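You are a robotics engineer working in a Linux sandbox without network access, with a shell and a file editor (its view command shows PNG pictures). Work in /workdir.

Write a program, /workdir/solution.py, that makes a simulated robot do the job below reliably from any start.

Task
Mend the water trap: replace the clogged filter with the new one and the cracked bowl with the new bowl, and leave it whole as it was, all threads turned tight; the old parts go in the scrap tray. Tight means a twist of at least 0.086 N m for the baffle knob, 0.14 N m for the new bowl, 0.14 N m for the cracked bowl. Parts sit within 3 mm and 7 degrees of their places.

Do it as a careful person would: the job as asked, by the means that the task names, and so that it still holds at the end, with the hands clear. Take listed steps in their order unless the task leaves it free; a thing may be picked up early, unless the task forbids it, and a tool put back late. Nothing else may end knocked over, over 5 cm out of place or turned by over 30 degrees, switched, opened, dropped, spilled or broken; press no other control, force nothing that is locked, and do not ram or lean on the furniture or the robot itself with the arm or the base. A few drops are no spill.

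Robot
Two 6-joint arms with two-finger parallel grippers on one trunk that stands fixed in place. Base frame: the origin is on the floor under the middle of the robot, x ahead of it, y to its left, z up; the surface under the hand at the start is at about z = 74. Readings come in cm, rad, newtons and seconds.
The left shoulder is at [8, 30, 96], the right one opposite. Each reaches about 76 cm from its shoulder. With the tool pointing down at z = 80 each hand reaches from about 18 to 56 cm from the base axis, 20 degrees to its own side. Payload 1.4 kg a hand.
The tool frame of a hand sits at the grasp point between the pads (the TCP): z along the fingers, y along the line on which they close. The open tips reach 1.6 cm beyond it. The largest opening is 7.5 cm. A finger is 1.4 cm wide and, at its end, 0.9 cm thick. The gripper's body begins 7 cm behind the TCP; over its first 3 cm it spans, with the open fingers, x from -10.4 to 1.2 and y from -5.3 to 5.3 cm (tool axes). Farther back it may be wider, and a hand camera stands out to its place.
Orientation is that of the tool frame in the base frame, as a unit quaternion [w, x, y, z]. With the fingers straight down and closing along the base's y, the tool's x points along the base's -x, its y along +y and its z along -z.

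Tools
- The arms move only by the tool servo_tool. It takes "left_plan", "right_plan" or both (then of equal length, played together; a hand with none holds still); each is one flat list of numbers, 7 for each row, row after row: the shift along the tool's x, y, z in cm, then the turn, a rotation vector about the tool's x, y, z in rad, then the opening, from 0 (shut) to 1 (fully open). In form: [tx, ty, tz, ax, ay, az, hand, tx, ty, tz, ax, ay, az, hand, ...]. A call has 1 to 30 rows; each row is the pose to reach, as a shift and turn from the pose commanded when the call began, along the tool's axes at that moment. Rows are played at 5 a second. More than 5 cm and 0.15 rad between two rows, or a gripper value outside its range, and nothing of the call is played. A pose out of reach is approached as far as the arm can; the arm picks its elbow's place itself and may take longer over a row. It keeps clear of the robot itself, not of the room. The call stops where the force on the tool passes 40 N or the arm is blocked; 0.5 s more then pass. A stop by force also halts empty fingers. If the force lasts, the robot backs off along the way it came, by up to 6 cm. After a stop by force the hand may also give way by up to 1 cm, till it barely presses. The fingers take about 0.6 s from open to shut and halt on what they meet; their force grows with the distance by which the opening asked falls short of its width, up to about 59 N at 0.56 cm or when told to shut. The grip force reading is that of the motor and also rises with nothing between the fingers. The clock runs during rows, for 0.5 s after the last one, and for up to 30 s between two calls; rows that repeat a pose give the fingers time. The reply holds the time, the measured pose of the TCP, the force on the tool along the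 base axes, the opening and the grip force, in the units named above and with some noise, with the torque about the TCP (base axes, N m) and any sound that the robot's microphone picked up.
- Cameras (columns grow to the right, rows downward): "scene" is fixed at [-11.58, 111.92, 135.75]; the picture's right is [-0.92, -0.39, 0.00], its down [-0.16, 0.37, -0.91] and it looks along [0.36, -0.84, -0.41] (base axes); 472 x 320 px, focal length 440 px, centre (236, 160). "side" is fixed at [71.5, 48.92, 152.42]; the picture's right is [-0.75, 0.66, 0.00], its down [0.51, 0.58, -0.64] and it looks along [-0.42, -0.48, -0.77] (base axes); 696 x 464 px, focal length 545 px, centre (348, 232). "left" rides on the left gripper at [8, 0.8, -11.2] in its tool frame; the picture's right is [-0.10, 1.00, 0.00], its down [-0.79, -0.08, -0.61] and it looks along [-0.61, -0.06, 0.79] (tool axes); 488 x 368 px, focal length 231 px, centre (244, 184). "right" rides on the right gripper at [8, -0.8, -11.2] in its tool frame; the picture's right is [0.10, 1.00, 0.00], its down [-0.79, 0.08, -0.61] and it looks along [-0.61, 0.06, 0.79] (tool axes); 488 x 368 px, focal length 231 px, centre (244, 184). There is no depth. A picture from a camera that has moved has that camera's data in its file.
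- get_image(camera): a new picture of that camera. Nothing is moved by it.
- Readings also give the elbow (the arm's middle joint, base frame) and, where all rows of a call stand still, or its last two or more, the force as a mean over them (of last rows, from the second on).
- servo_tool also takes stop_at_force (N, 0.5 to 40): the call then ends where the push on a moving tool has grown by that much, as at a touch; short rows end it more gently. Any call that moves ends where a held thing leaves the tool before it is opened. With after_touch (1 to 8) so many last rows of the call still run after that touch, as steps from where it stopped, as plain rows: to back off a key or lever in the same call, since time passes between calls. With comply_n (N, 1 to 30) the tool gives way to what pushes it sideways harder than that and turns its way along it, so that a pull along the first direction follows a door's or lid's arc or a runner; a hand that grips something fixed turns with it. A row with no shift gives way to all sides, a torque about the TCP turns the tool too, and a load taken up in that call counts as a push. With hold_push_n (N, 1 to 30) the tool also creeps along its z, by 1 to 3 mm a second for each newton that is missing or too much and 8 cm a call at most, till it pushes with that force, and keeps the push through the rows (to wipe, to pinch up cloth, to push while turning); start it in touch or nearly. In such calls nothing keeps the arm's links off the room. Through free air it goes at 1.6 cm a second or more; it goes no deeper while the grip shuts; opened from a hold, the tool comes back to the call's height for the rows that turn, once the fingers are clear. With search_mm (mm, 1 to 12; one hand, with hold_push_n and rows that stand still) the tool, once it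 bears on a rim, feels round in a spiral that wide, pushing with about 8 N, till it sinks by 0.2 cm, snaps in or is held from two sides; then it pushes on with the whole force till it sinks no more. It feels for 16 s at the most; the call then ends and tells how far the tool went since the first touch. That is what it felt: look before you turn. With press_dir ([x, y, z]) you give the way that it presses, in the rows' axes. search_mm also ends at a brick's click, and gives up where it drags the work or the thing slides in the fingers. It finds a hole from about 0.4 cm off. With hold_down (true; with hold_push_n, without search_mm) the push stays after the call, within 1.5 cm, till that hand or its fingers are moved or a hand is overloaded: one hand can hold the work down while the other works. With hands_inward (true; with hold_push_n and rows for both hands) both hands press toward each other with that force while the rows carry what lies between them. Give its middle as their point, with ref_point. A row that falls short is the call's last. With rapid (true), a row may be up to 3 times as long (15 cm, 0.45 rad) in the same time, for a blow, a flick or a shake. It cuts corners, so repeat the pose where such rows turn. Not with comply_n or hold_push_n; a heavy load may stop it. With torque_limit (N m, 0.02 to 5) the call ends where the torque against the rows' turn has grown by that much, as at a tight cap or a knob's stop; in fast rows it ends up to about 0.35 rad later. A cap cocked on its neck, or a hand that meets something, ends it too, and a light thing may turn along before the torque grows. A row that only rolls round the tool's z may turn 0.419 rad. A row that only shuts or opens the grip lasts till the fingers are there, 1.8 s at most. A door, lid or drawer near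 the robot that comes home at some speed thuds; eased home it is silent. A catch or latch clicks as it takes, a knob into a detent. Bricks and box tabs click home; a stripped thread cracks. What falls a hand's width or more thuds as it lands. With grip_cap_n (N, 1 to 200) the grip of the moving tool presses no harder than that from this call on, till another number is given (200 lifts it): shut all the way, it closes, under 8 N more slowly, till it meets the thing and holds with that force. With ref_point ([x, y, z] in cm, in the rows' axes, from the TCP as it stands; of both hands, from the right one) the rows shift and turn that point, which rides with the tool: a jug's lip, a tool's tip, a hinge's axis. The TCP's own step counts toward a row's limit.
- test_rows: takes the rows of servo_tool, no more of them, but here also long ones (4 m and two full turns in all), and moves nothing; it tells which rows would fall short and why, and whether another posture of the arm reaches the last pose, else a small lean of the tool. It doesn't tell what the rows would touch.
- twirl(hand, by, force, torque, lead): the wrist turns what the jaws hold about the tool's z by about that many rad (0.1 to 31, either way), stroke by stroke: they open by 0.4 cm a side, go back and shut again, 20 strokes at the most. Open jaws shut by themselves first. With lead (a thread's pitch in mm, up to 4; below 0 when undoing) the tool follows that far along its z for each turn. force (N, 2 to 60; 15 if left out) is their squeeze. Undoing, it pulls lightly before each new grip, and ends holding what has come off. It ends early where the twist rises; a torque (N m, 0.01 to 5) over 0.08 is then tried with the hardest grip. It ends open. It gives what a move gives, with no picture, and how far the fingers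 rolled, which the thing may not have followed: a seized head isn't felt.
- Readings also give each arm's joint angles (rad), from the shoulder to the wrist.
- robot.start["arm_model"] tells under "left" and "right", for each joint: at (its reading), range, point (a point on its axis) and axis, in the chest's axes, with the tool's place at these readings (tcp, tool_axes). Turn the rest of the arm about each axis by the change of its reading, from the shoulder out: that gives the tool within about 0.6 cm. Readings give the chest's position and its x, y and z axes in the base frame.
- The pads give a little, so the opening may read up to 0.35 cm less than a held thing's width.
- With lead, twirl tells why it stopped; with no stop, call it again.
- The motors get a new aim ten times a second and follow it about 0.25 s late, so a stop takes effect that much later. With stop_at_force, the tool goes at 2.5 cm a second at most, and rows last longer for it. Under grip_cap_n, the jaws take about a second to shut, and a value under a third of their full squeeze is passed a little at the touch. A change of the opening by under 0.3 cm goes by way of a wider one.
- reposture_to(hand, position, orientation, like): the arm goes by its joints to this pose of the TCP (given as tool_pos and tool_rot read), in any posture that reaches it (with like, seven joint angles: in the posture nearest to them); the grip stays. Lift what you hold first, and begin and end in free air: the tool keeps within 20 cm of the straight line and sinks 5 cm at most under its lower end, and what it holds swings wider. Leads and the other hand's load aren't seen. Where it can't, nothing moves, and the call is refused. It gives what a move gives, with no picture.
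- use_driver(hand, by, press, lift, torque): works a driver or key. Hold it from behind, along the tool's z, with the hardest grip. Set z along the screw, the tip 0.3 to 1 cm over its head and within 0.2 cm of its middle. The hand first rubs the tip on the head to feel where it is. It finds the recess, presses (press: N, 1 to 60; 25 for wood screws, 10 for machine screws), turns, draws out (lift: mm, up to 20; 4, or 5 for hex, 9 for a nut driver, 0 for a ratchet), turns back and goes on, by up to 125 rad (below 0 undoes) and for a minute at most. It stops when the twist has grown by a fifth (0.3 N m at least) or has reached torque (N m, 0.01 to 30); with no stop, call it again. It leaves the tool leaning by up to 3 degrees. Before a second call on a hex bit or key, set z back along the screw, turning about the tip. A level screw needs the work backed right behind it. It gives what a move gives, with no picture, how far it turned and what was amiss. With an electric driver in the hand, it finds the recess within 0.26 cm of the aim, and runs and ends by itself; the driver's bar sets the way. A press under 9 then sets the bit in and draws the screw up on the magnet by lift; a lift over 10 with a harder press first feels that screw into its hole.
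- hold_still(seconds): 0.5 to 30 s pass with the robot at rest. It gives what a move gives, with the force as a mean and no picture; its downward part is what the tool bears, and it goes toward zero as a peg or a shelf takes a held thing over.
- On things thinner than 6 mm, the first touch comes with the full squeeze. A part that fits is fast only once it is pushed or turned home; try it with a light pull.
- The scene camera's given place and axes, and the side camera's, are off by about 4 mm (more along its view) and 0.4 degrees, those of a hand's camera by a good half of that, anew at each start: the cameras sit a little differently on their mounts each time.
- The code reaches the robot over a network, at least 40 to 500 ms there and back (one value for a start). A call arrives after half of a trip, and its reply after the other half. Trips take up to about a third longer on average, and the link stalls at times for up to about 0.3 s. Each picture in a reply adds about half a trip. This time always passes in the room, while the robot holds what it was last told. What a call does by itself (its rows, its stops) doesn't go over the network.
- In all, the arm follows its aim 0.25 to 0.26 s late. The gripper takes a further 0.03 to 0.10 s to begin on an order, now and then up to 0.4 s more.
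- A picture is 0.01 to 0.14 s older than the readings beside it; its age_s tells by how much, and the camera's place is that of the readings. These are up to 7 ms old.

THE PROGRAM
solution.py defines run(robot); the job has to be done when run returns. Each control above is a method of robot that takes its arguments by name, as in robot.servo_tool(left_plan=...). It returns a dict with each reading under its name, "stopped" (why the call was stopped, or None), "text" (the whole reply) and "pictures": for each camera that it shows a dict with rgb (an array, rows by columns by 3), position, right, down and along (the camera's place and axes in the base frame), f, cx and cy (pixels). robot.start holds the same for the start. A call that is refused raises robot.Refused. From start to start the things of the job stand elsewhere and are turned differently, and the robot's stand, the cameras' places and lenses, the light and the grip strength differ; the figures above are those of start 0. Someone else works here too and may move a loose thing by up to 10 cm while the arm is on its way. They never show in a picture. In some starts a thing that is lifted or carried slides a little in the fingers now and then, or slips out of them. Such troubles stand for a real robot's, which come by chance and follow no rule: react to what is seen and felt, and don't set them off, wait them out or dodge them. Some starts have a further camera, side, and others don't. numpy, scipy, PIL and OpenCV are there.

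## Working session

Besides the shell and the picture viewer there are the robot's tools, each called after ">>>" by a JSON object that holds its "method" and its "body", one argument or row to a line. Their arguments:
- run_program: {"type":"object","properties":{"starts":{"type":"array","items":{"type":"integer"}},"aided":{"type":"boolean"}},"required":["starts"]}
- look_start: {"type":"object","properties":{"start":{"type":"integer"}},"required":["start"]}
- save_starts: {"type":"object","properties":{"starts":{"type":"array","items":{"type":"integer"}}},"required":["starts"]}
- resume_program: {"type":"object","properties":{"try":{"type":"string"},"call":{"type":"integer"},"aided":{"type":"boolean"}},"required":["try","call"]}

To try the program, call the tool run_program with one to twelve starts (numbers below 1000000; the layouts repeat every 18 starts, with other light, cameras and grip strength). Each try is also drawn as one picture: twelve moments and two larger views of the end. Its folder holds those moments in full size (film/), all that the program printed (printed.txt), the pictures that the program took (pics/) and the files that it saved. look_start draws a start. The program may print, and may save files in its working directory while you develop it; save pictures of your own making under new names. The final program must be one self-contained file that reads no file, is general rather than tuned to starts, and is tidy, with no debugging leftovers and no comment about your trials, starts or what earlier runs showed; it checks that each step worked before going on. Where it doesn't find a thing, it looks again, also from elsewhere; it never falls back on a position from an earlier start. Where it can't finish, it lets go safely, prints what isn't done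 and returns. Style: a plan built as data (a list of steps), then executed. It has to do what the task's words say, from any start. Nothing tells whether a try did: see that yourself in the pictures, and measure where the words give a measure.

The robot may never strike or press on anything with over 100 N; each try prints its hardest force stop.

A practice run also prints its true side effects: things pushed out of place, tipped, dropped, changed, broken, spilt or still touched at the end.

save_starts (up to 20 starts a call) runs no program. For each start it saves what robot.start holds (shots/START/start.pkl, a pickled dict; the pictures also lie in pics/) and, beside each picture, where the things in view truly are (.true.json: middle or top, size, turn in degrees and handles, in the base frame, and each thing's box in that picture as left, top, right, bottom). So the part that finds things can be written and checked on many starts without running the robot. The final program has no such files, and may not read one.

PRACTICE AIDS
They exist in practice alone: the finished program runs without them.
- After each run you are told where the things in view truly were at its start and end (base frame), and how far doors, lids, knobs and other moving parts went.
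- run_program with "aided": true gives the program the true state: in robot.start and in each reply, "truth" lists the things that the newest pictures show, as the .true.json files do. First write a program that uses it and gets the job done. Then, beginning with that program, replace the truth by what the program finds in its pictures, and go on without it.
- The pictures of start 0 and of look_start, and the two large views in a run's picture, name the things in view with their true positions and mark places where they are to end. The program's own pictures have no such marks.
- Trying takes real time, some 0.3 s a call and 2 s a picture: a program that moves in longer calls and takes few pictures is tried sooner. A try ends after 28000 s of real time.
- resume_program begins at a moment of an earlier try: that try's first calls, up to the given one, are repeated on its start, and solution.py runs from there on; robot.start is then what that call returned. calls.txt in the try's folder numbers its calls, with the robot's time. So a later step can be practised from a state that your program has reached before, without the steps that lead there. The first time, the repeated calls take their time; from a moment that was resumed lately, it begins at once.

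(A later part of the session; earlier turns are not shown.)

View /workdir/view/a.png

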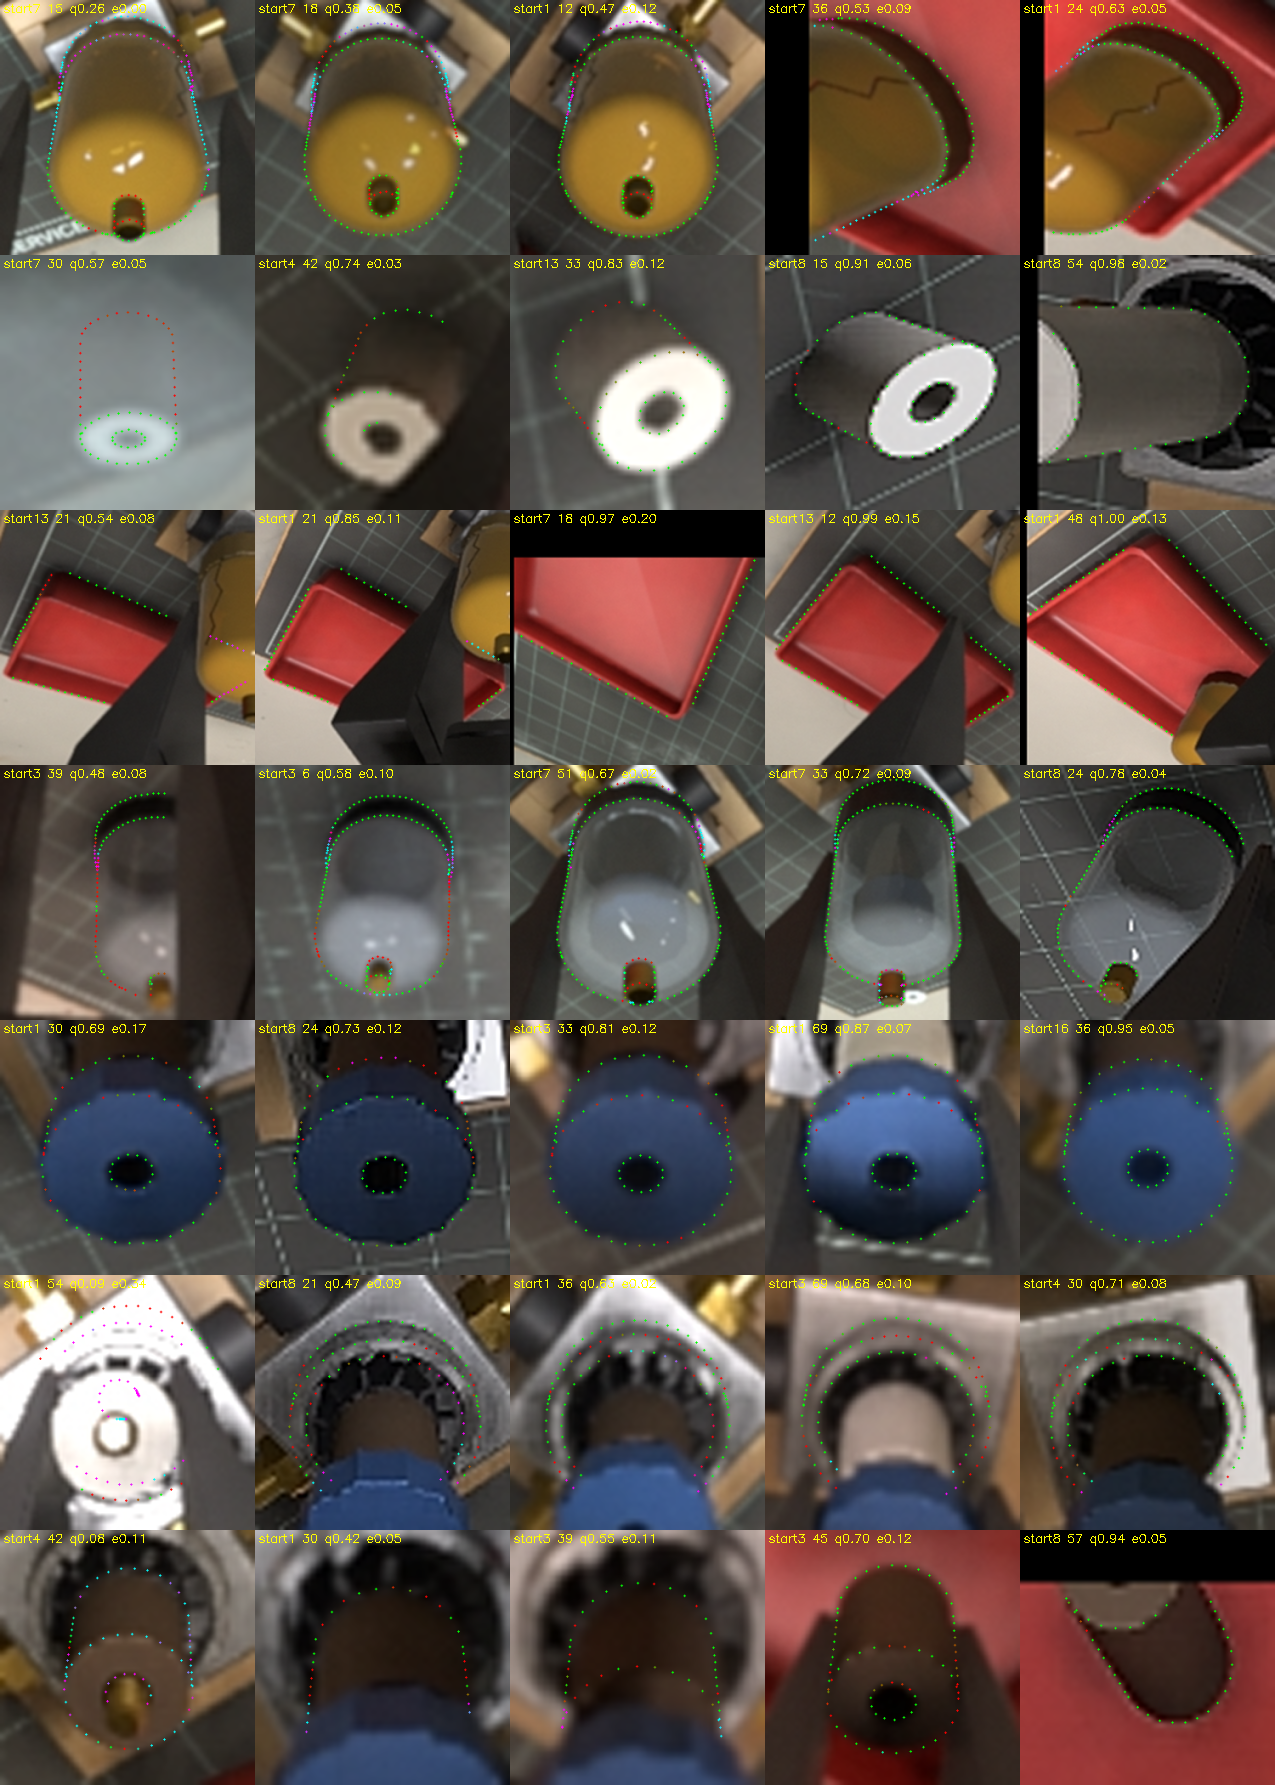

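```bash
cd /workdir; ls; wc -l src/*.py exp/stub.py; cat build.py; cat src/05_dev.py src/10_base.py src/20_view.py
```

```text
A.pkl
build.py
cal.pkl
cal1.py
cal2.py
cal3.py
cal4.py
data.py
dev.py
exp
fing.pkl
fing.py
fing2.py
fr.pkl
fr1.py
fr2.py
fr3.py
lib.py
mont.py
old
pics
runs
shots
solution.py
src
start0
t1.py
t10.py
t11.py
t12.py
t13.py
t2.py
t3.py
t4.py
t5.py
t6.py
t7.py
t8.py
t9.py
t_anchor.py
tr.py
view
   41 src/05_dev.py
  131 src/10_base.py
  250 src/20_view.py
  386 src/30_arm.py
  113 src/35_shapes.py
  181 src/40_things.py
  141 src/50_sight.py
  232 src/60_job.py
  184 src/70_trap.py
   37 exp/stub.py
 1696 total
import sys,glob,re
final='final' in sys.argv
extra=[a for a in sys.argv[1:] if a.endswith('.py')]
files=sorted(glob.glob('/workdir/src/[1-8]*.py'))+(extra or ['/workdir/src/90_run.py'])
text=''.join(open(f).read() for f in files)
if final:
    text='\n'.join(l for l in text.split('\n') if not l.endswith('# DEV'))
    text=re.sub(r'\n{4,}','\n\n\n',text).rstrip()+'\n'
else:
    text=open('/workdir/src/05_dev.py').read()+text
    for a in sys.argv[1:]:
        if a.endswith('.pkl'): text=text.replace('RESUME = None','RESUME = %r'%('/workdir/'+a))
compile(text,'solution.py','exec')
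open('/workdir/solution.py','w').write(text)
import pickle, time, os, sys, json, types  # DEV
import numpy as np  # DEV
np.set_printoptions(precision=2, suppress=True, linewidth=170)  # DEV
RESUME = None  # DEV
def LOG(*a): print(*a, flush=True)  # DEV
def DUMP(name, thing):  # DEV
    with open(name, 'ab') as f: pickle.dump(thing, f)  # DEV
class Tap:  # DEV
    def __init__(s, robot):  # DEV
        s.robot, s.start, s.Refused, s.n, s.truth, s.t, s.known, s.board, s.step = robot, robot.start, robot.Refused, 0, robot.start.get('truth'), 0, {}, None, ''  # DEV
        s.note(s.truth)  # DEV
    def note(s, truth):  # DEV
        for t in truth or []:  # DEV
            if 'centre' in t: s.known[t['name']] = t  # DEV
        if 'repair board' in s.known: s.board = np.array(s.known['repair board']['centre'])  # DEV
    def __getattr__(s, name):  # DEV
        if name.startswith('__'): raise AttributeError(name)  # DEV
        def f(**k):  # DEV
            r = getattr(s.robot, name)(**k); s.n += 1; s.t = r.get('t', s.t)  # DEV
            if r.get('truth') and name == 'get_image': s.truth = r['truth']; s.note(s.truth)  # DEV
            x = [l for l in r['text'].split('\n') if not l.startswith(('left_', 'right_', 'chest', 't:', 'taken', 'stops so far', 'stopped')) and 'joints allow' not in l]  # DEV
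            if x or r.get('stopped'): LOG('   [%d %s t=%.0f]' % (s.n, name, s.t), r.get('stopped'), x)  # DEV
            if name != 'get_image': DUMP('calls.pkl', (s.n, name, k, {a: b for a, b in r.items() if a not in ('pictures', 'truth', 'text')}))  # DEV
            return r  # DEV
        return f  # DEV
def KEEP(arm, view, tag=''):  # DEV
    DUMP('views.pkl', dict(n=arm.robot.n, tag=arm.robot.step, hand=arm.name, jpg=cv2.imencode('.png', view.rgb.astype(np.uint8))[1], f=view.f, centre=view.centre, pose=(view.pose.p, view.pose.R), tool=(view.tool.p, view.tool.R), mount=(arm.mount.p, arm.mount.R), width=arm.width, fixed=view.fixed, truth=arm.robot.truth, q=arm.q, board=arm.calibration.board.copy(), true_board=arm.robot.board))  # DEV
def MODULE():  # DEV
    m = types.ModuleType(Tap.__module__); m.__dict__.update(globals()); sys.modules[Tap.__module__] = m  # DEV
def STORE(robot, job, k):  # DEV
    MODULE(); keep = job.views; job.views = []; robot.step = k  # DEV
    replies = [a.reply for a in job.arms]  # DEV
    for a in job.arms: a.robot = None; a.reply = {x: y for x, y in a.reply.items() if x != 'pictures'}  # DEV
    pickle.dump((job, k, robot.n, robot.known), open('state_%d.pkl' % k, 'wb'))  # DEV
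    for a in job.arms: a.robot = robot  # DEV
    job.views = keep; LOG('SAVED', k, 'at call', robot.n, 't=%.0f' % robot.t, 'cpu %.0f' % time.process_time())  # DEV
def RESTORE(robot):  # DEV
    if not RESUME: return None  # DEV
    MODULE(); job, k, robot.n, robot.known = pickle.load(open(RESUME, 'rb')); robot.note(robot.truth)  # DEV
    for a in job.arms: a.robot = robot; a.read(robot.start)  # DEV
    return job, k  # DEV
"""Mends the water trap: new filter and new bowl on, old ones into the scrap tray.

Lengths are in cm. The world frame lies at the middle of the repair board's top face, square with its
grid. The grid gives the true pose of each hand camera, which corrects the arms' readings as they go.
"""
import itertools
from dataclasses import dataclass

import cv2
import numpy as np
from scipy import ndimage as ndi
from scipy.linalg import block_diag
from scipy.optimize import least_squares
from scipy.spatial.transform import Rotation

EX, EY, EZ = np.eye(3)
DOWN = np.diag([-1.0, 1.0, -1.0])


class Trouble(Exception):
    """A step did not work."""


# ---------------------------------------------------------------- geometry

def skew(a):
    return np.array([[0.0, -a[2], a[1]], [a[2], 0.0, -a[0]], [-a[1], a[0], 0.0]])


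def turn(w):
    """Rotation matrix of a rotation vector."""
    return cv2.Rodrigues(np.asarray(w, float))[0]


def turn_of(R):
    """Rotation vector of a rotation matrix."""
    return Rotation.from_matrix(R).as_rotvec()


def squared_up(M):
    u, _, vt = np.linalg.svd(np.asarray(M, float))
    return u @ vt


def unit(v):
    v = np.asarray(v, float)
    return v / np.maximum(np.linalg.norm(v, axis=-1, keepdims=True), 1e-12)


def norm(v):
    return float(np.linalg.norm(v))


def heading(angle):
    return np.array([np.cos(angle), np.sin(angle), 0.0])


def wrap(angle):
    return (angle + np.pi) % (2 * np.pi) - np.pi


def at_height(p, z):
    return np.array([p[0], p[1], z], float)


def angle_between(a, b):
    return float(np.arccos(np.clip(unit(a) @ unit(b), -1.0, 1.0)))


def swing(a, b):
    """The shortest rotation that takes direction a to direction b."""
    return turn(unit(np.cross(a, b)) * angle_between(a, b))


def transposed(M):
    return np.swapaxes(M, -1, -2)


@dataclass
class Pose:
    """A place and an orientation, or a batch of them."""
    p: np.ndarray
    R: np.ndarray

    def __matmul__(self, other):
        return Pose(self.p + (self.R @ other.p[..., None])[..., 0], self.R @ other.R)

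    def __getitem__(self, k):
        return Pose(self.p[k], self.R[k])

    def inverse(self):
        return Pose(-(transposed(self.R) @ self.p[..., None])[..., 0], transposed(self.R))

    def place(self, points):
        return (self.p if self.p.ndim == 1 else self.p[:, None]) + np.asarray(points, float) @ transposed(self.R)

    def local(self, points):
        return (np.asarray(points, float) - self.p) @ self.R

    def moved(self, shift):
        return Pose(self.p + shift, self.R)

    def nudged(self, d):
        """Shifted by d[:3] and turned about its own origin by d[3:], in the outer frame's axes."""
        return Pose(self.p + d[:3], turn(d[3:]) @ self.R)

    def gap_to(self, other):
        return np.concatenate([other.p - self.p, turn_of(other.R @ transposed(self.R))], -1)

    @property
    def axis(self):
        return self.R[..., 2]


def batch(poses):
    return Pose(np.array([pose.p for pose in poses]), np.array([pose.R for pose in poses]))


def turned(w):
    return Pose(np.zeros(3), turn(w))


def along(foot, axis=EZ):
    """A frame at foot with z along the axis and y level."""
    bearing = np.arctan2(axis[1], axis[0])
    return Pose(np.asarray(foot, float), turn(EZ * bearing) @ turn(EY * angle_between(axis, EZ)))


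def hand_pose(p, yaw, lean=0.0):
    """Fingers down at p with the camera looking towards yaw; a positive lean brings the camera over p."""
    return Pose(np.asarray(p, float), turn(EZ * yaw) @ turn(EY * lean) @ DOWN)

# ---------------------------------------------------------------- pictures

# Outline of the open fingers in the left hand's tool frame, each line from the tip back, with the
# side on which the background lies. The right hand is the mirror image.
FINGER_LINES = [
    (1, [[0.44, -3.75, 1.34], [-0.15, -3.75, 1.42], [-0.81, -3.75, 1.01], [-1.66, -3.75, -0.04],
         [-2.62, -3.75, -1.47], [-3.50, -3.75, -2.80]]),
    (-1, [[0.5, -4.136, 1.44], [0.5, -4.319, 0.45], [0.5, -4.477, -0.54], [0.5, -4.748, -1.52],
          [0.5, -5.258, -2.68], [0.5, -5.837, -4.09]]),
    (-1, [[0.25, 3.75, 1.50], [-0.35, 3.75, 1.59], [-1.03, 3.75, 1.04], [-1.87, 3.75, 0.02],
          [-2.72, 3.75, -1.49], [-3.52, 3.75, -2.85]]),
    (1, [[0.5, 4.080, 1.26], [0.5, 4.271, 0.23], [0.5, 4.434, -0.80], [0.5, 4.740, -1.71],
         [0.5, 5.245, -2.87], [0.5, 5.764, -4.12]]),
]
FINGER_HULL = np.array([[0.55, 0.0, 1.55], [-0.7, 0.0, 1.6], [0.55, 0.45, 1.5], [0.55, 1.05, -1.7],
                        [0.55, 2.7, -5.6], [0.55, 2.9, -7.2], [-5.5, 0.0, -6.0], [0.55, 0.0, -7.2]])
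BODY_HULL = np.array([[x, y, z] for x in (-10.4, 1.3) for y in (-5.3, 5.3) for z in (-6.6, -9.5)])
CAMERA_MOUNT = Pose(np.array([7.959, 0.777, -11.273]), turn([-0.4960, -0.5470, 1.6010]))
FULL_OPENING = 7.5


class View:
    """One picture, with the camera's pose in the world and what the own gripper hides."""

    def __init__(self, picture):
        self.rgb = np.asarray(picture["rgb"])[..., :3].astype(np.float32)
        self.grey = self.rgb.mean(2)
        self.f = picture["f"]
        self.centre = np.array([picture["cx"], picture["cy"]], float)
        axes = np.array([picture["right"], picture["down"], picture["along"]], float).T
        self.told = Pose(np.array(picture["position"], float), squared_up(axes))
        self.pose = self.told
        self.hidden = np.zeros(self.grey.shape, np.uint8)
        self.tool = self.on_grid = self.opening = None
        self.fixed = False

    def pixels(self, points, pose=None):
        y = (pose or self.pose).local(points)
        return self.centre + self.f * y[..., :2] / np.maximum(y[..., 2:], 0.5)

    def rays(self, uv):
        uv = np.asarray(uv, float)
        return np.concatenate([(uv - self.centre) / self.f, np.ones(uv.shape[:-1] + (1,))], -1)

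    def on_level(self, uv, z, pose=None):
        pose = pose or self.pose
        d = self.rays(uv) @ pose.R.T
        return pose.p + d * ((z - pose.p[2]) / np.minimum(d[..., 2:], -1e-3))

    def sample(self, image, uv):
        at = [uv[..., 1] - 0.5, uv[..., 0] - 0.5]
        if image.ndim == 2:
            return ndi.map_coordinates(image, at, order=1, mode="nearest")
        return np.stack([ndi.map_coordinates(image[..., k], at, order=1, mode="nearest")
                         for k in range(image.shape[2])], -1)

    def pick(self, image, uv, *layer):
        rows, cols = image.shape[:2]
        return image[(np.clip(uv[..., 1].astype(int), 0, rows - 1), np.clip(uv[..., 0].astype(int), 0, cols - 1), *layer)]

    def frames(self, uv):
        return np.all((uv >= 2) & (uv < np.array(self.grey.shape[::-1]) - 2), -1)

    def shows(self, uv):
        return self.frames(uv) & (self.pick(self.hidden, uv) == 0)

    def hide(self, points, pose=None):
        uv = np.clip(self.pixels(points, pose), -3000, 3000)
        cv2.fillConvexPoly(self.hidden, cv2.convexHull(np.round(uv - 0.5).astype(np.int32)), 1)

    def hide_gripper(self, mount, opening):
        self.opening = opening
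        for side in (1, -1):
            self.hide((FINGER_HULL + EY * opening / 2) * [1, side, 1], mount)
        self.hide(BODY_HULL, mount)
        self.hidden = cv2.dilate(self.hidden, np.ones((3, 3), np.uint8))

    def edges(self, image, uv, normals, reach, rising):
        """Offset along each normal to the strongest edge, and its strength.

        rising is +1 where the image grows along the normal, -1 where it falls and 0 for either.
        """
        steps = np.arange(-reach - 1, reach + 1.01, 0.25)
        profile = self.sample(image, uv[:, None] + steps[None, :, None] * normals[:, None])
        slope = 4 * ndi.gaussian_filter1d(profile, 3, axis=1, order=1)[:, 4:-4]
        if slope.ndim == 3:
            slope = np.linalg.norm(slope, axis=2)
        else:
            sign = np.broadcast_to(rising, len(uv))[:, None]
            slope = np.where(sign == 0, np.abs(slope), slope * sign)
        k = np.clip(slope.argmax(1), 1, slope.shape[1] - 2)
        i = np.arange(len(k))
        a, b, c = slope[i, k - 1], slope[i, k], slope[i, k + 1]
        return -reach + 0.25 * (k + np.clip((a - c) / 2 / np.minimum(a - 2 * b + c, -1e-6), -1, 1)), b


def nominal_mount(side):
    flip = np.diag([1.0, side, 1.0])
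    return Pose(flip @ CAMERA_MOUNT.p, flip @ CAMERA_MOUNT.R @ np.diag([side, 1.0, 1.0]))


def fit_mount(view, side):
    """The camera's true pose on the hand, from the outline of the open fingers, and the share that fits."""
    points, tangents, outward = [], [], []
    for sign, line in FINGER_LINES:
        line = np.array(line) * [1, side, 1]
        for a, b in zip(line, line[1:]):
            for t in (0.125, 0.375, 0.625, 0.875):
                points.append(a + t * (b - a))
                tangents.append(b - a)
                outward.append(sign * side)
    points, tangents, outward = np.array(points), np.array(tangents), np.array(outward)[:, None]
    mount, x = nominal_mount(side), np.zeros(6)
    for reach, scale in ((12, 2.0), (6, 1.0), (2, 0.3), (2, 0.3)):
        uv = view.pixels(points, mount.nudged(x))
        along = unit(view.pixels(points + 0.01 * tangents, mount.nudged(x)) - uv)
        normals = along[:, ::-1] * [1, -1] * outward
        image = np.log(view.grey + 10) if reach > 2 else view.grey
        found = uv + normals * view.edges(image, uv, normals, reach, 1)[0][:, None]

        def misfit(d):
            off = ((view.pixels(points, mount.nudged(d)) - found) * normals).sum(1)
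            return np.r_[off, d[:3] / 0.6, d[3:] / 0.012]

        fit = least_squares(misfit, x, loss="cauchy", f_scale=scale, x_scale=[1] * 3 + [0.05] * 3)
        x = fit.x
    return mount.nudged(x), float(np.mean(np.abs(fit.fun[:-6]) < 0.4))


# ---------------------------------------------------------------- the board's grid

BOARD_HALF = np.array([15.0, 20.0])
TABLE_Z = -1.0
GRID_PITCH = np.array([1.979, 1.985])
GRID_PHASE = np.array([0.99, 0.0])
GRID_LINES = (np.r_[GRID_PITCH[0] * (np.arange(14) - 6.5), 14.08],
              np.r_[-19.03, GRID_PITCH[1] * np.arange(-9, 10), 19.03])


class Grid:
    """The thin bright lines in a view, and the camera pose that lays them on the board's grid."""

    def __init__(self, view):
        self.view = view
        g = np.log(view.grey + 12)
        gx, gy, gxx, gyy, gxy = (ndi.gaussian_filter(g, 1.0, order=o)
                                 for o in ((0, 1), (1, 0), (0, 2), (2, 0), (1, 1)))
        split = np.hypot((gxx - gyy) / 2, gxy) + 1e-6
        ridge = split - (gxx + gyy) / 2
        weight = np.clip(ridge, 0, 0.05) ** 2
        a = ndi.gaussian_filter((gyy - gxx) / 2 / split * weight, 2.0)
        b = ndi.gaussian_filter(-gxy / split * weight, 2.0)
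        straight = np.hypot(a, b) > 0.7 * ndi.gaussian_filter(weight, 2.0)
        angle = 0.5 * np.arctan2(b, a)
        nx, ny = np.cos(angle), np.sin(angle)
        t = -(gx * nx + gy * ny) / np.minimum(gxx * nx * nx + 2 * gxy * nx * ny + gyy * ny * ny, -1e-6)
        keep = (ridge > 0.010) & straight & (np.abs(t * nx) <= 0.5) & (np.abs(t * ny) <= 0.5)
        rows, cols = np.nonzero(keep)
        normals = np.stack([nx[keep], ny[keep]], -1).astype(float)
        uv = np.stack([cols, rows], -1) + 0.5 + t[keep][:, None] * normals
        smooth = ndi.gaussian_filter(g, 0.7)
        even = np.abs(view.sample(smooth, uv + 2.8 * normals) - view.sample(smooth, uv - 2.8 * normals)) < 0.15
        colour = view.sample(view.rgb, uv)
        keep = even & view.shows(uv) & (colour[:, 0] - colour[:, 1] < 0.25 * (colour.mean(1) + 10))
        self.uv, self.normals = uv[keep], normals[keep]
        self.rays = view.rays(self.uv)

    def families(self, pose):
        """For each point the axis across its line, and how far the line's direction is off."""
        off = [np.abs((unit(v[:2] - self.rays[:, :2] * v[2]) * self.normals).sum(1)) for v in pose.R[:2]]
        return (off[0] < off[1]).astype(int), np.minimum(*off)

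    def lock(self, pose, pivot, span, step, rises):
        """Turns the camera about pivot till the lines repeat at the grid's pitch, and shifts it into phase."""
        family, off = self.families(pose)
        far = np.linalg.norm(self.view.on_level(self.uv, 0.0, pose) - pose.p, axis=1)
        chosen = np.nonzero((off < 0.3) & (far < 1.6 * pose.p[2]))[0]
        chosen = chosen[::max(1, len(chosen) // 400)]
        family = family[chosen]
        if min((family == 0).sum(), (family == 1).sum()) < 25:
            return pose, 0.0
        steps = np.radians(np.arange(-span, span + 0.01, step))
        turns = Rotation.from_rotvec(list(itertools.product(steps, repeat=3))).as_matrix()
        eyes = pivot + turns @ (pose.p - pivot)
        d = np.einsum("kij,nj->kni", turns, self.rays[chosen] @ pose.R.T)
        slope = np.where(family == 0, d[..., 0] / GRID_PITCH[0], d[..., 1] / GRID_PITCH[1]) / -d[..., 2]
        best = (-1.0,)
        for rise in rises:
            angle = (2 * np.pi * slope * (eyes[:, 2:] + rise)).astype(np.float32)
            wave = np.cos(angle) + 1j * np.sin(angle)
            sums = np.stack([wave[:, family == axis].sum(1) for axis in (0, 1)], 1)
            k = np.abs(sums).sum(1).argmax()
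            if np.abs(sums[k]).sum() > best[0]:
                best = (np.abs(sums[k]).sum(), eyes[k] + EZ * rise, turns[k], np.angle(sums[k]) / (2 * np.pi))
        power, eye, turned, phase = best
        shift = ((GRID_PHASE - eye[:2]) / GRID_PITCH - phase + 0.5) % 1 - 0.5
        return Pose(eye + np.r_[shift * GRID_PITCH, 0.0], turned @ pose.R), power / len(chosen)

    def refine(self, pose, endless=False):
        """Least-squares pose, its covariance, and the number of points that fit in the weaker family."""
        for scale in (1.0, 0.5, 0.3):
            ground = self.view.on_level(self.uv, 0.0, pose)
            family, off = self.families(pose)
            keep = off < 0.25
            foot = ground.copy()
            for axis, lines in enumerate(GRID_LINES):
                if endless:
                    lines = GRID_PHASE[axis] + GRID_PITCH[axis] * np.arange(-40, 41)
                nearest = lines[np.abs(ground[:, axis, None] - lines).argmin(1)]
                foot[:, axis] = np.where(family == axis, nearest, ground[:, axis])
                keep &= (ground[:, axis] > lines[0] - 0.4) & (ground[:, axis] < lines[-1] + 0.4)
            if keep.sum() < 60:
                return pose, None, 0
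            foot, rays, family = foot[keep], self.rays[keep], family[keep]
            along = np.where(family[:, None] == 0, EY, EX)

            def misfit(d):
                camera = pose.nudged(d)
                plane = np.cross(foot - camera.p, along) @ camera.R
                return (plane * rays).sum(1) / np.hypot(plane[:, 0], plane[:, 1]) * self.view.f

            fit = least_squares(misfit, np.zeros(6), loss="cauchy", f_scale=scale,
                                x_scale=[1] * 3 + [0.03] * 3, max_nfev=12)
            pose = pose.nudged(fit.x)
        good = np.abs(fit.fun) < 0.5
        self.view.on_grid = self.uv[keep][good]
        covariance = np.linalg.inv(fit.jac.T @ fit.jac + 1e-6 * np.eye(6)) * 0.8 ** 2
        return pose, covariance, int(min((good & (family == 0)).sum(), (good & (family == 1)).sum()))


def board_offset(views, reach):
    """By how many whole squares of its grid the dark mat lies off the origin in these views."""
    cells = np.stack(np.meshgrid(np.arange(-70, 71), np.arange(-80, 81), indexing="ij"), -1)
    points = np.concatenate([(cells + 0.5) * GRID_PITCH / 4, np.zeros(cells.shape[:2] + (1,))], -1)
    votes, counts = np.zeros((2,) + cells.shape[:2])
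    for view in views:
        mat = np.median(view.sample(ndi.grey_opening(view.grey, size=5), view.on_grid))
        uv = view.pixels(points)
        colour = view.sample(cv2.medianBlur(view.rgb.astype(np.uint8), 5).astype(np.float32), uv)
        grey = colour.mean(-1) + 1
        seen = view.shows(uv) & (np.linalg.norm(points - view.pose.p, axis=-1) < 1.8 * view.pose.p[2])
        seen &= (np.ptp(colour, axis=-1) < 0.4 * grey) & (grey > 0.55 * mat)
        votes += seen * np.clip(np.log(1.45 * mat / grey) / 0.25, -1, 1)
        counts += seen
    votes /= np.maximum(counts, 1)
    shifts = [np.r_[k * GRID_PITCH, 0.0] for k in itertools.product(range(-reach, reach + 1), repeat=2)]
    scores = [votes[np.all(np.abs(points - shift)[..., :2] < BOARD_HALF - 0.3, -1)].sum() for shift in shifts]
    LOG('anchor', shifts[int(np.argmax(scores))], np.sort(scores)[-3:])  # DEV
    return shifts[int(np.argmax(scores))]
```

```bash
cd /workdir; cat src/30_arm.py
```

```text
# ---------------------------------------------------------------- the arms

JOINTS = [0, 1, 3, 4, 5, 6]
STRAIGHT_ELBOW = 0.24
TRUNK_FRONT, TRUNK_TOP = 16.6, 95.0


class Chain:
    """Kinematics of one arm as its motors read it, in the base frame."""

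    def __init__(self, start, name):
        model = start["arm_model"][name]
        chest = Pose(np.array(start["chest position"], float), np.array(start["chest axes"], float).T)
        self.zero = np.array(model["at"])[JOINTS]
        self.low, self.high = np.array(model["range"])[JOINTS].T
        self.low[2] = STRAIGHT_ELBOW
        self.points = chest.place(np.array(model["point"])[JOINTS])
        self.axes = unit(np.array(model["axis"])[JOINTS] @ chest.R.T)
        self.tool = chest @ Pose(np.array(model["tcp"], float), squared_up(np.array(model["tool_axes"]).T))

    def forward(self, q):
        """The tool's pose and the Jacobian."""
        R, t = np.broadcast_to(np.eye(3), q.shape[:-1] + (3, 3)), np.zeros(3)
        axes, points = np.empty((2,) + q.shape + (3,))
        for j, K in enumerate(map(skew, self.axes)):
            angle = q[..., j, None, None] - self.zero[j]
            axes[..., j, :], points[..., j, :] = R @ self.axes[j], R @ self.points[j] + t
            R = R @ (np.eye(3) + np.sin(angle) * K + (1 - np.cos(angle)) * (K @ K))
            t = points[..., j, :] - R @ self.points[j]
        tool = Pose(R @ self.tool.p + t, R @ self.tool.R)
        return tool, transposed(np.concatenate([np.cross(axes, tool.p[..., None, :] - points), axes], -1))

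    def inverse(self, goal, seed):
        """Joint angles for a pose, not a number where it is out of reach."""
        q = seed.copy()
        for _ in range(25):
            tool, J = self.forward(q)
            gap = tool.gap_to(goal)
            there = np.abs(gap * [1, 1, 1, 20, 20, 20]).max(-1, keepdims=True) < 2e-3
            if there.all():
                break
            step = np.linalg.solve(transposed(J) @ J + 1e-6 * np.eye(6), transposed(J) @ gap[..., None])[..., 0]
            q = q + step / np.maximum(1.0, np.abs(step).max(-1, keepdims=True) / 0.5)
            q[..., 2] = np.maximum(q[..., 2], STRAIGHT_ELBOW + 0.03)
        return np.where(there, q, np.nan)

    def room(self, q):
        """How far the nearest joint is from its end, or the hand from the trunk (rad; 1 cm counts 0.04)."""
        tool = self.forward(q)[0]
        body, camera = tool.place(BODY_HULL), tool.place([CAMERA_MOUNT.p * [1, 0, 1]])[..., 0, :]
        trunk = np.maximum(body[..., 0] - TRUNK_FRONT, body[..., 2] - TRUNK_TOP).min(-1)
        shoulder = np.linalg.norm((camera - self.points[0])[..., :2], axis=-1) - 11.5
        shoulder = np.maximum(shoulder, camera[..., 2] - TRUNK_TOP - 10.0)
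        platform = np.maximum(camera[..., 0] - TRUNK_FRONT - 2.5, camera[..., 2] - TRUNK_TOP + 2.0)
        ends = (np.minimum(q - self.low, self.high - q) * [1, 1, 0.4, 1, 1, 1]).min(-1)
        return np.nan_to_num(np.minimum(ends, 0.04 * np.min([trunk, shoulder, platform], 0)), nan=-9.0)


class Calibration:
    """Kalman filter that learns where the tool truly is for given motor readings.

    State: joint offsets, sag under gravity, play in the gears, the shoulder's pose, a turn of the
    tool frame, and an error that holds only near the present posture.
    """
    OFFSET, SAG, PLAY, SHOULDER, TOOL, LOCAL = (slice(0, 6), slice(6, 12), slice(12, 18), slice(18, 24),
                                                slice(24, 27), slice(27, 33))
    LOCAL_SPREAD = np.array([0.09] * 3 + [0.0025] * 3)
    SPREAD = np.r_[0.02, 0.02, 0.02, 0.05, 0.05, 0.05, 0.0, 0.015, 0.02, 0.03, 0.0, 0.0, [0.0012] * 6,
                   2.0, 2.0, 0.5, 0.012, 0.015, 0.03, [0.004] * 3, LOCAL_SPREAD]

    def __init__(self, chain, board):
        self.chain, self.board = chain, np.array(board, float)
        self.x = np.zeros(33)
        self.x[self.PLAY] = [-0.0028, -0.0008, 0.0, -0.001, -0.0015, -0.0015]
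        self.P = np.diag(self.SPREAD ** 2)

    def bend(self, q, way):
        """What the joints truly have beyond their readings, and the load that each bears."""
        tool, J = self.chain.forward(q)
        weight_at = (tool.R @ [-4.4, 0.0, -14.0])[..., None, :]
        load = (J[..., 2, :] + np.cross(transposed(J[..., 3:, :]), weight_at)[..., 2]) / 40
        return self.x[self.OFFSET] + self.x[self.SAG] * load + self.x[self.PLAY] * way, load

    def shoulder(self):
        centre = self.chain.points[0]
        d = self.x[self.SHOULDER]
        R = turn(d[3:])
        return Pose(centre + d[:3] - R @ centre - self.board, R)

    def predict(self, q, way):
        """The tool's true pose in the world, and its derivative by the state."""
        bend, load = self.bend(q, way)
        tool, J = self.chain.forward(q + bend)
        frame = self.shoulder()
        J = np.vstack([frame.R @ J[:3], frame.R @ J[3:]])
        base = np.eye(6)
        base[:3, 3:] = -skew(frame.R @ (tool.p - self.chain.points[0]))
        tool = frame @ tool @ turned(self.x[self.TOOL])
        H = np.hstack([J, J * load, J * way, base, np.vstack([np.zeros((3, 3)), tool.R]), np.eye(6)])
        return tool.nudged(self.x[self.LOCAL]), H

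    def solve(self, goal, seed, way):
        """Motor readings at which the tool truly has this pose."""
        plain = goal.nudged(-self.x[self.LOCAL]) @ turned(-self.x[self.TOOL])
        true = self.chain.inverse(self.shoulder().inverse() @ plain, seed + self.x[self.OFFSET])
        return true - self.bend(true - self.x[self.OFFSET], way)[0]

    def travel(self, change):
        """Lets the local error fade as the posture changes."""
        keep = np.ones(33)
        keep[self.LOCAL] = np.exp(-norm(change) / 0.6 - 0.01)
        self.x *= keep
        self.P = self.P * np.outer(keep, keep)
        self.P[self.LOCAL, self.LOCAL] += np.diag(self.LOCAL_SPREAD ** 2 * (1 - keep[self.LOCAL] ** 2))

    def doubt(self, share):
        """Gives up a share of what was learnt."""
        self.P = self.P + share * np.diag(self.SPREAD ** 2)

    def spread(self, q, way):
        H = self.predict(q, way)[1]
        return H @ self.P @ H.T

    def learn(self, q, way, seen, covariance):
        prior = self.x.copy()
        for _ in range(3):
            tool, H = self.predict(q, way)
            gain = self.P @ H.T @ np.linalg.inv(H @ self.P @ H.T + covariance)
            self.x = prior + gain @ (tool.gap_to(seen) + H @ (self.x - prior))
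        self.P = self.P - gain @ H @ self.P
        self.P = (self.P + self.P.T) / 2


def eased(length, speed):
    """The share of a way that lies behind after each row, starting and ending gently."""
    for count in itertools.count(2):
        k = np.arange(count)
        steps = np.minimum(np.minimum(0.6 * (k + 0.7), 0.45 * (k[::-1] + 0.4)), 0.2 * speed)
        if steps.sum() >= length:
            return np.cumsum(steps) / steps.sum()


class Arm:
    """One arm, moved to true poses in the world with the friction of its joints allowed for."""

    def __init__(self, robot, name, board):
        self.robot, self.name = robot, name
        self.side = 1 if name == "left" else -1
        self.chain = Chain(robot.start, name)
        self.calibration = Calibration(self.chain, board)
        self.mount = nominal_mount(self.side)
        self.q = self.chain.zero.copy()
        self.way = np.zeros(6)
        self.read(robot.start)
        self.aim = self.q.copy()
        self.grip = 1.0
        self.stiff = np.zeros(6)
        self.unsure = np.zeros(6)
        self.anchored = False
        self.parked = False
        self.stopped = None

    def read(self, reply):
        self.reply = reply
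        q = np.array(reply[self.name + "_joint angles"], float)[JOINTS]
        tool, J = self.chain.forward(q)
        gap = np.array(reply[self.name + "_tool_pos"]) - tool.p
        q += J[:3].T @ np.linalg.solve(J[:3] @ J[:3].T + 100 * np.eye(3), gap)
        self.calibration.travel(q - self.q)
        self.q = q
        self.width = reply[self.name + "_width"]

    @property
    def pose(self):
        return self.calibration.predict(self.q, self.way)[0]

    @property
    def shoulder(self):
        return self.calibration.shoulder().place(self.chain.points[0])

    @property
    def yaw(self):
        R = self.pose.R
        return np.arctan2(-R[0, 1], R[1, 1])

    def bearing(self, point):
        """The direction from the shoulder to a point."""
        d = np.asarray(point) - self.shoulder
        return np.arctan2(d[..., 1], d[..., 0])

    def joints_for(self, goal):
        bearing = self.bearing(goal.place([[-4.4, 0.0, -18.0]])[..., 0, :])
        roll = wrap(np.arctan2(-goal.R[..., 0, 1], goal.R[..., 1, 1]) - bearing)
        seed = np.stack(np.broadcast_arrays(-self.side * bearing, 0.5, 1.5, 1.0, np.pi / 2, self.side * roll), -1)
        return self.calibration.solve(goal, seed, np.zeros(6))

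    def room(self, goal):
        return self.chain.room(self.joints_for(goal))

    def line(self, goals, speed, start=None):
        """Joint angles row by row along straight lines through the goals."""
        q = self.q if start is None else start
        way, least = self.way, min(self.chain.room(q) - 0.01, 0.0)
        poses = [self.calibration.predict(q, way)[0]] + list(goals)
        gaps = [a.gap_to(b) for a, b in zip(poses, poses[1:])]
        ends = np.r_[0.0, np.cumsum([max(norm(g[:3]), 20 * norm(g[3:]), 1e-4) for g in gaps])]
        path = []
        for s in eased(ends[-1], speed) * ends[-1]:
            k = min(np.searchsorted(ends, s) - 1, len(gaps) - 1)
            goal = poses[k].nudged(gaps[k] * (s - ends[k]) / (ends[k + 1] - ends[k]))
            near = self.calibration.solve(goal, q, way)
            if self.chain.room(near) < least:
                raise Trouble(f"the {self.name} arm does not reach {np.round(goal.p, 1)}")
            way = self.ways(near - q, way)
            q = self.calibration.solve(goal, near, way)
            path.append(q if np.isfinite(q).all() else near)
            q = path[-1]
        return path

    def arch(self, end, lift, speed=16.0):
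        """Joint angles row by row, straight to the end's but with the arm raised on the way."""
        change = end - self.q
        s = eased(norm(change * [40, 40, 30, 20, 20, 20]) + 60 * lift, speed)
        bump = np.sin(np.pi / 2 * np.minimum(np.minimum(s, 1 - s) / 0.3, 1.0))
        slow = s - lift / (lift + 0.1) * np.sin(2 * np.pi * s) / (2 * np.pi)
        return self.q + slow[:, None] * change - lift * bump[:, None] * np.eye(6)[1]

    def friction(self, q):
        """The middle and half the width of the band of aims within which each joint sticks."""
        load = abs(self.calibration.bend(q, 0.0)[1][1]) - 0.95
        return (q + 1e-3 * np.array([0.0, -3.3, -3.5 - 8 * load, 0.7 + 7 * load, 0.0, 0.0]),
                1e-3 * np.array([6.0 - 6 * load, 24.6 + 22.5 * load, 16.0, 12.5, 15.5, 14.5]))

    @staticmethod
    def ways(change, before):
        return np.clip(before + change / 0.002, -1, 1)

    def leads(self, path):
        """The aims that take the joints along a path: each is led by what its friction takes up."""
        q, (middle, slack) = self.q, self.friction(self.q)
        lead, aims = np.clip((self.aim - middle) / slack, -1, 1), []
        for row in path:
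            lead, q = self.ways(row - q, lead), row
            middle, slack = self.friction(q)
            aims.append(middle + slack * lead)
        return aims

    def play(self, aims, opening=None, rest=1, **options):
        """Sends the motors' aims as rows. False where the call was stopped."""
        grip = self.grip if opening is None else float(np.clip(opening / FULL_OPENING, 0, 1))
        rows, last = [], self.aim
        for aim in aims:
            aim = np.clip(aim, self.chain.low + 0.03, self.chain.high - 0.015)
            gap = self.chain.forward(last)[0].gap_to(self.chain.forward(aim)[0])
            parts = int(max(norm(gap[:3]) / 4.5, norm(gap[3:]) / 0.142)) + 1
            rows += [last + (aim - last) * (k + 1) / parts for k in range(parts)]
            last = aim
        rows += [last] * rest
        for first in range(0, len(rows), 30):
            origin, plan, start = self.chain.forward(self.aim)[0].inverse(), [], self.q
            for aim in rows[first:first + 30]:
                step = origin @ self.chain.forward(aim)[0]
                plan += [*step.p, *turn_of(step.R), grip]
            self.read(self.robot.servo_tool(**{self.name + "_plan": [float(v) for v in plan]}, **options))
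            middle, slack = self.friction(self.q)
            pull = np.clip(1.5 * (aim - middle) / slack, -1, 1)
            self.way = np.where(np.abs(pull) == 1, pull, self.ways(self.q - start, self.way))
            self.aim, self.grip = aim, grip
            self.stopped = self.reply["stopped"]
            if self.stopped:
                self.settle()
                return False
            if "out of reach" in self.reply["text"]:
                self.aim, self.unsure = np.clip(aim, middle - slack, middle + slack), np.ones(6)
                return False
        return True

    def settle(self):
        """Makes the pose at which the arm rests after a stop the commanded one."""
        self.read(self.robot.hold_still(seconds=0.6))
        self.aim = self.q.copy()
        tool = self.chain.forward(self.q)[0]
        x, y, z, w = Rotation.from_matrix(tool.R).as_quat().tolist()
        try:
            self.read(self.robot.reposture_to(hand=self.name, position=tool.p.tolist(), orientation=[w, x, y, z],
                                              like=self.reply[self.name + "_joint angles"]))
        except self.robot.Refused:
            self.unsure = np.ones(6)

    def go(self, *goals, speed=12.0, **options):
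        """Moves to the goals one after the other, in straight lines."""
        path = []
        for goal in goals:
            path += self.line([goal], speed, path[-1] if path else None)
        return self.follow(path, **options)

    def follow(self, path, **options):
        start, aims = self.q, self.leads(path)
        if not self.play(aims, **options):
            return False
        middle, slack = self.friction(path[-1])
        gain = self.unsure * (np.abs(aims[-1] - middle) > 0.99 * slack) * (np.abs(self.q - start) > 0.02)
        self.aim = self.aim + gain * np.clip(self.q - path[-1], -0.02, 0.02)
        self.unsure = self.unsure / (1 + gain)
        return True

    def glide(self, goals, speed=13.0, **options):
        """Moves through the goals without halting."""
        return self.play(self.leads(self.line(goals, speed)), **options)

    def relax(self, **options):
        """Takes the pull off all joints, so that friction holds them firmly."""
        return self.play([self.friction(self.q)[0]], **options)

    def trim(self, shift, point):
        """Shifts a point of the tool sideways by the wrist alone, which moves more finely than the arm."""
        tool, H = self.calibration.predict(self.q, self.way)
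        J = H[:3, 3:5] + np.cross(H[3:, 3:5].T, tool.R @ point).T
        change = np.zeros(6)
        change[3:5] = np.linalg.solve(J[:2], shift[:2])
        middle, slack = self.friction(self.q + change)
        pull = middle + np.sign(change) * (np.abs(change) > 0.0012) * (slack + self.stiff)
        before = self.q
        self.play([pull, pull, pull, middle], rest=0)
        short = (before + change - self.q) * np.sign(change)
        self.stiff = np.clip(self.stiff + 0.6 * np.clip(short, -0.004, 0.004) * (np.abs(change) > 0.0012), -0.006, 0.008)

    def dip_way(self, point):
        """Where a point of the tool goes for each cm that the shoulder alone lowers it."""
        tool, H = self.calibration.predict(self.q, self.way)
        way = H[:3, 1] + np.cross(H[3:, 1], tool.R @ point)
        return way / -way[2], -1 / way[2]

    def dip(self, depth, point):
        """Lowers the tool by the shoulder alone: along a known line, however the joint sticks and slips."""
        change = self.dip_way(point)[1] * depth
        middle, slack = self.friction(self.q)
        joint = np.eye(6)[1]
        count = int(abs(depth) / 0.15) + 2
        return self.play([middle + joint * (np.sign(change) * slack[1] + change * (k + 1) / count) for k in range(count)])

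    def jaws(self, opening, rest=3, **options):
        return self.play([], opening, rest, **options)

    def look(self):
        """A picture from the hand's camera, placed in the world by the board's grid where that shows."""
        view = View(self.robot.get_image(camera=self.name)["pictures"][self.name])
        view.hide_gripper(self.mount, self.width)
        q = self.chain.inverse(view.told @ nominal_mount(self.side).inverse(), self.q)
        if np.abs(q - self.q).max() < 0.02:
            self.q = q
        view.fixed = self.fix(view)
        view.tool = self.pose
        view.pose = view.tool @ self.mount
        KEEP(self, view)  # DEV
        return view

    def fix(self, view):
        grid, tool = Grid(view), self.pose
        spread = self.calibration.spread(self.q, self.way)
        doubt = np.degrees(np.sqrt(np.diag(spread)[3:]).max())
        searches = [(9.0, 1.5, (-1.2, -0.6, 0.0, 0.6, 1.2))] if doubt > 1.5 else [
            (0.75, 0.75, (-0.3, 0.0, 0.3)), (3.0, 1.0, (-0.5, 0.0, 0.5))]
        for search in searches:
            camera, power = grid.lock(tool @ self.mount, tool.p, *search)
            if power < 0.45:
                continue
            camera, covariance, count = grid.refine(camera, endless=not self.anchored)
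            if count < (300 if doubt > 1.5 else 60):
                continue
            seen = camera @ self.mount.inverse()
            carry = np.eye(6)
            carry[:3, 3:] = -skew(seen.p - camera.p)
            covariance = carry @ covariance @ carry.T + np.diag([0.01] * 3 + [0.0005] * 3) ** 2
            gap = tool.gap_to(seen)
            surprise = gap @ np.linalg.solve(spread + covariance, gap)
            LOG('fix', self.name, 'pw %.2f n %d surprise %.0f' % (power, count, surprise), np.round(gap[:3], 2), np.round(np.degrees(gap[3:]), 2))  # DEV
            if surprise < 60 or count > 300 and search is searches[-1]:
                if surprise > 60:
                    self.calibration.doubt(min(surprise / 2000, 1.0))
                self.calibration.learn(self.q, self.way, seen, covariance)
                return True
        LOG('no fix', self.name, 'pw %.2f' % power)  # DEV
        return False
```

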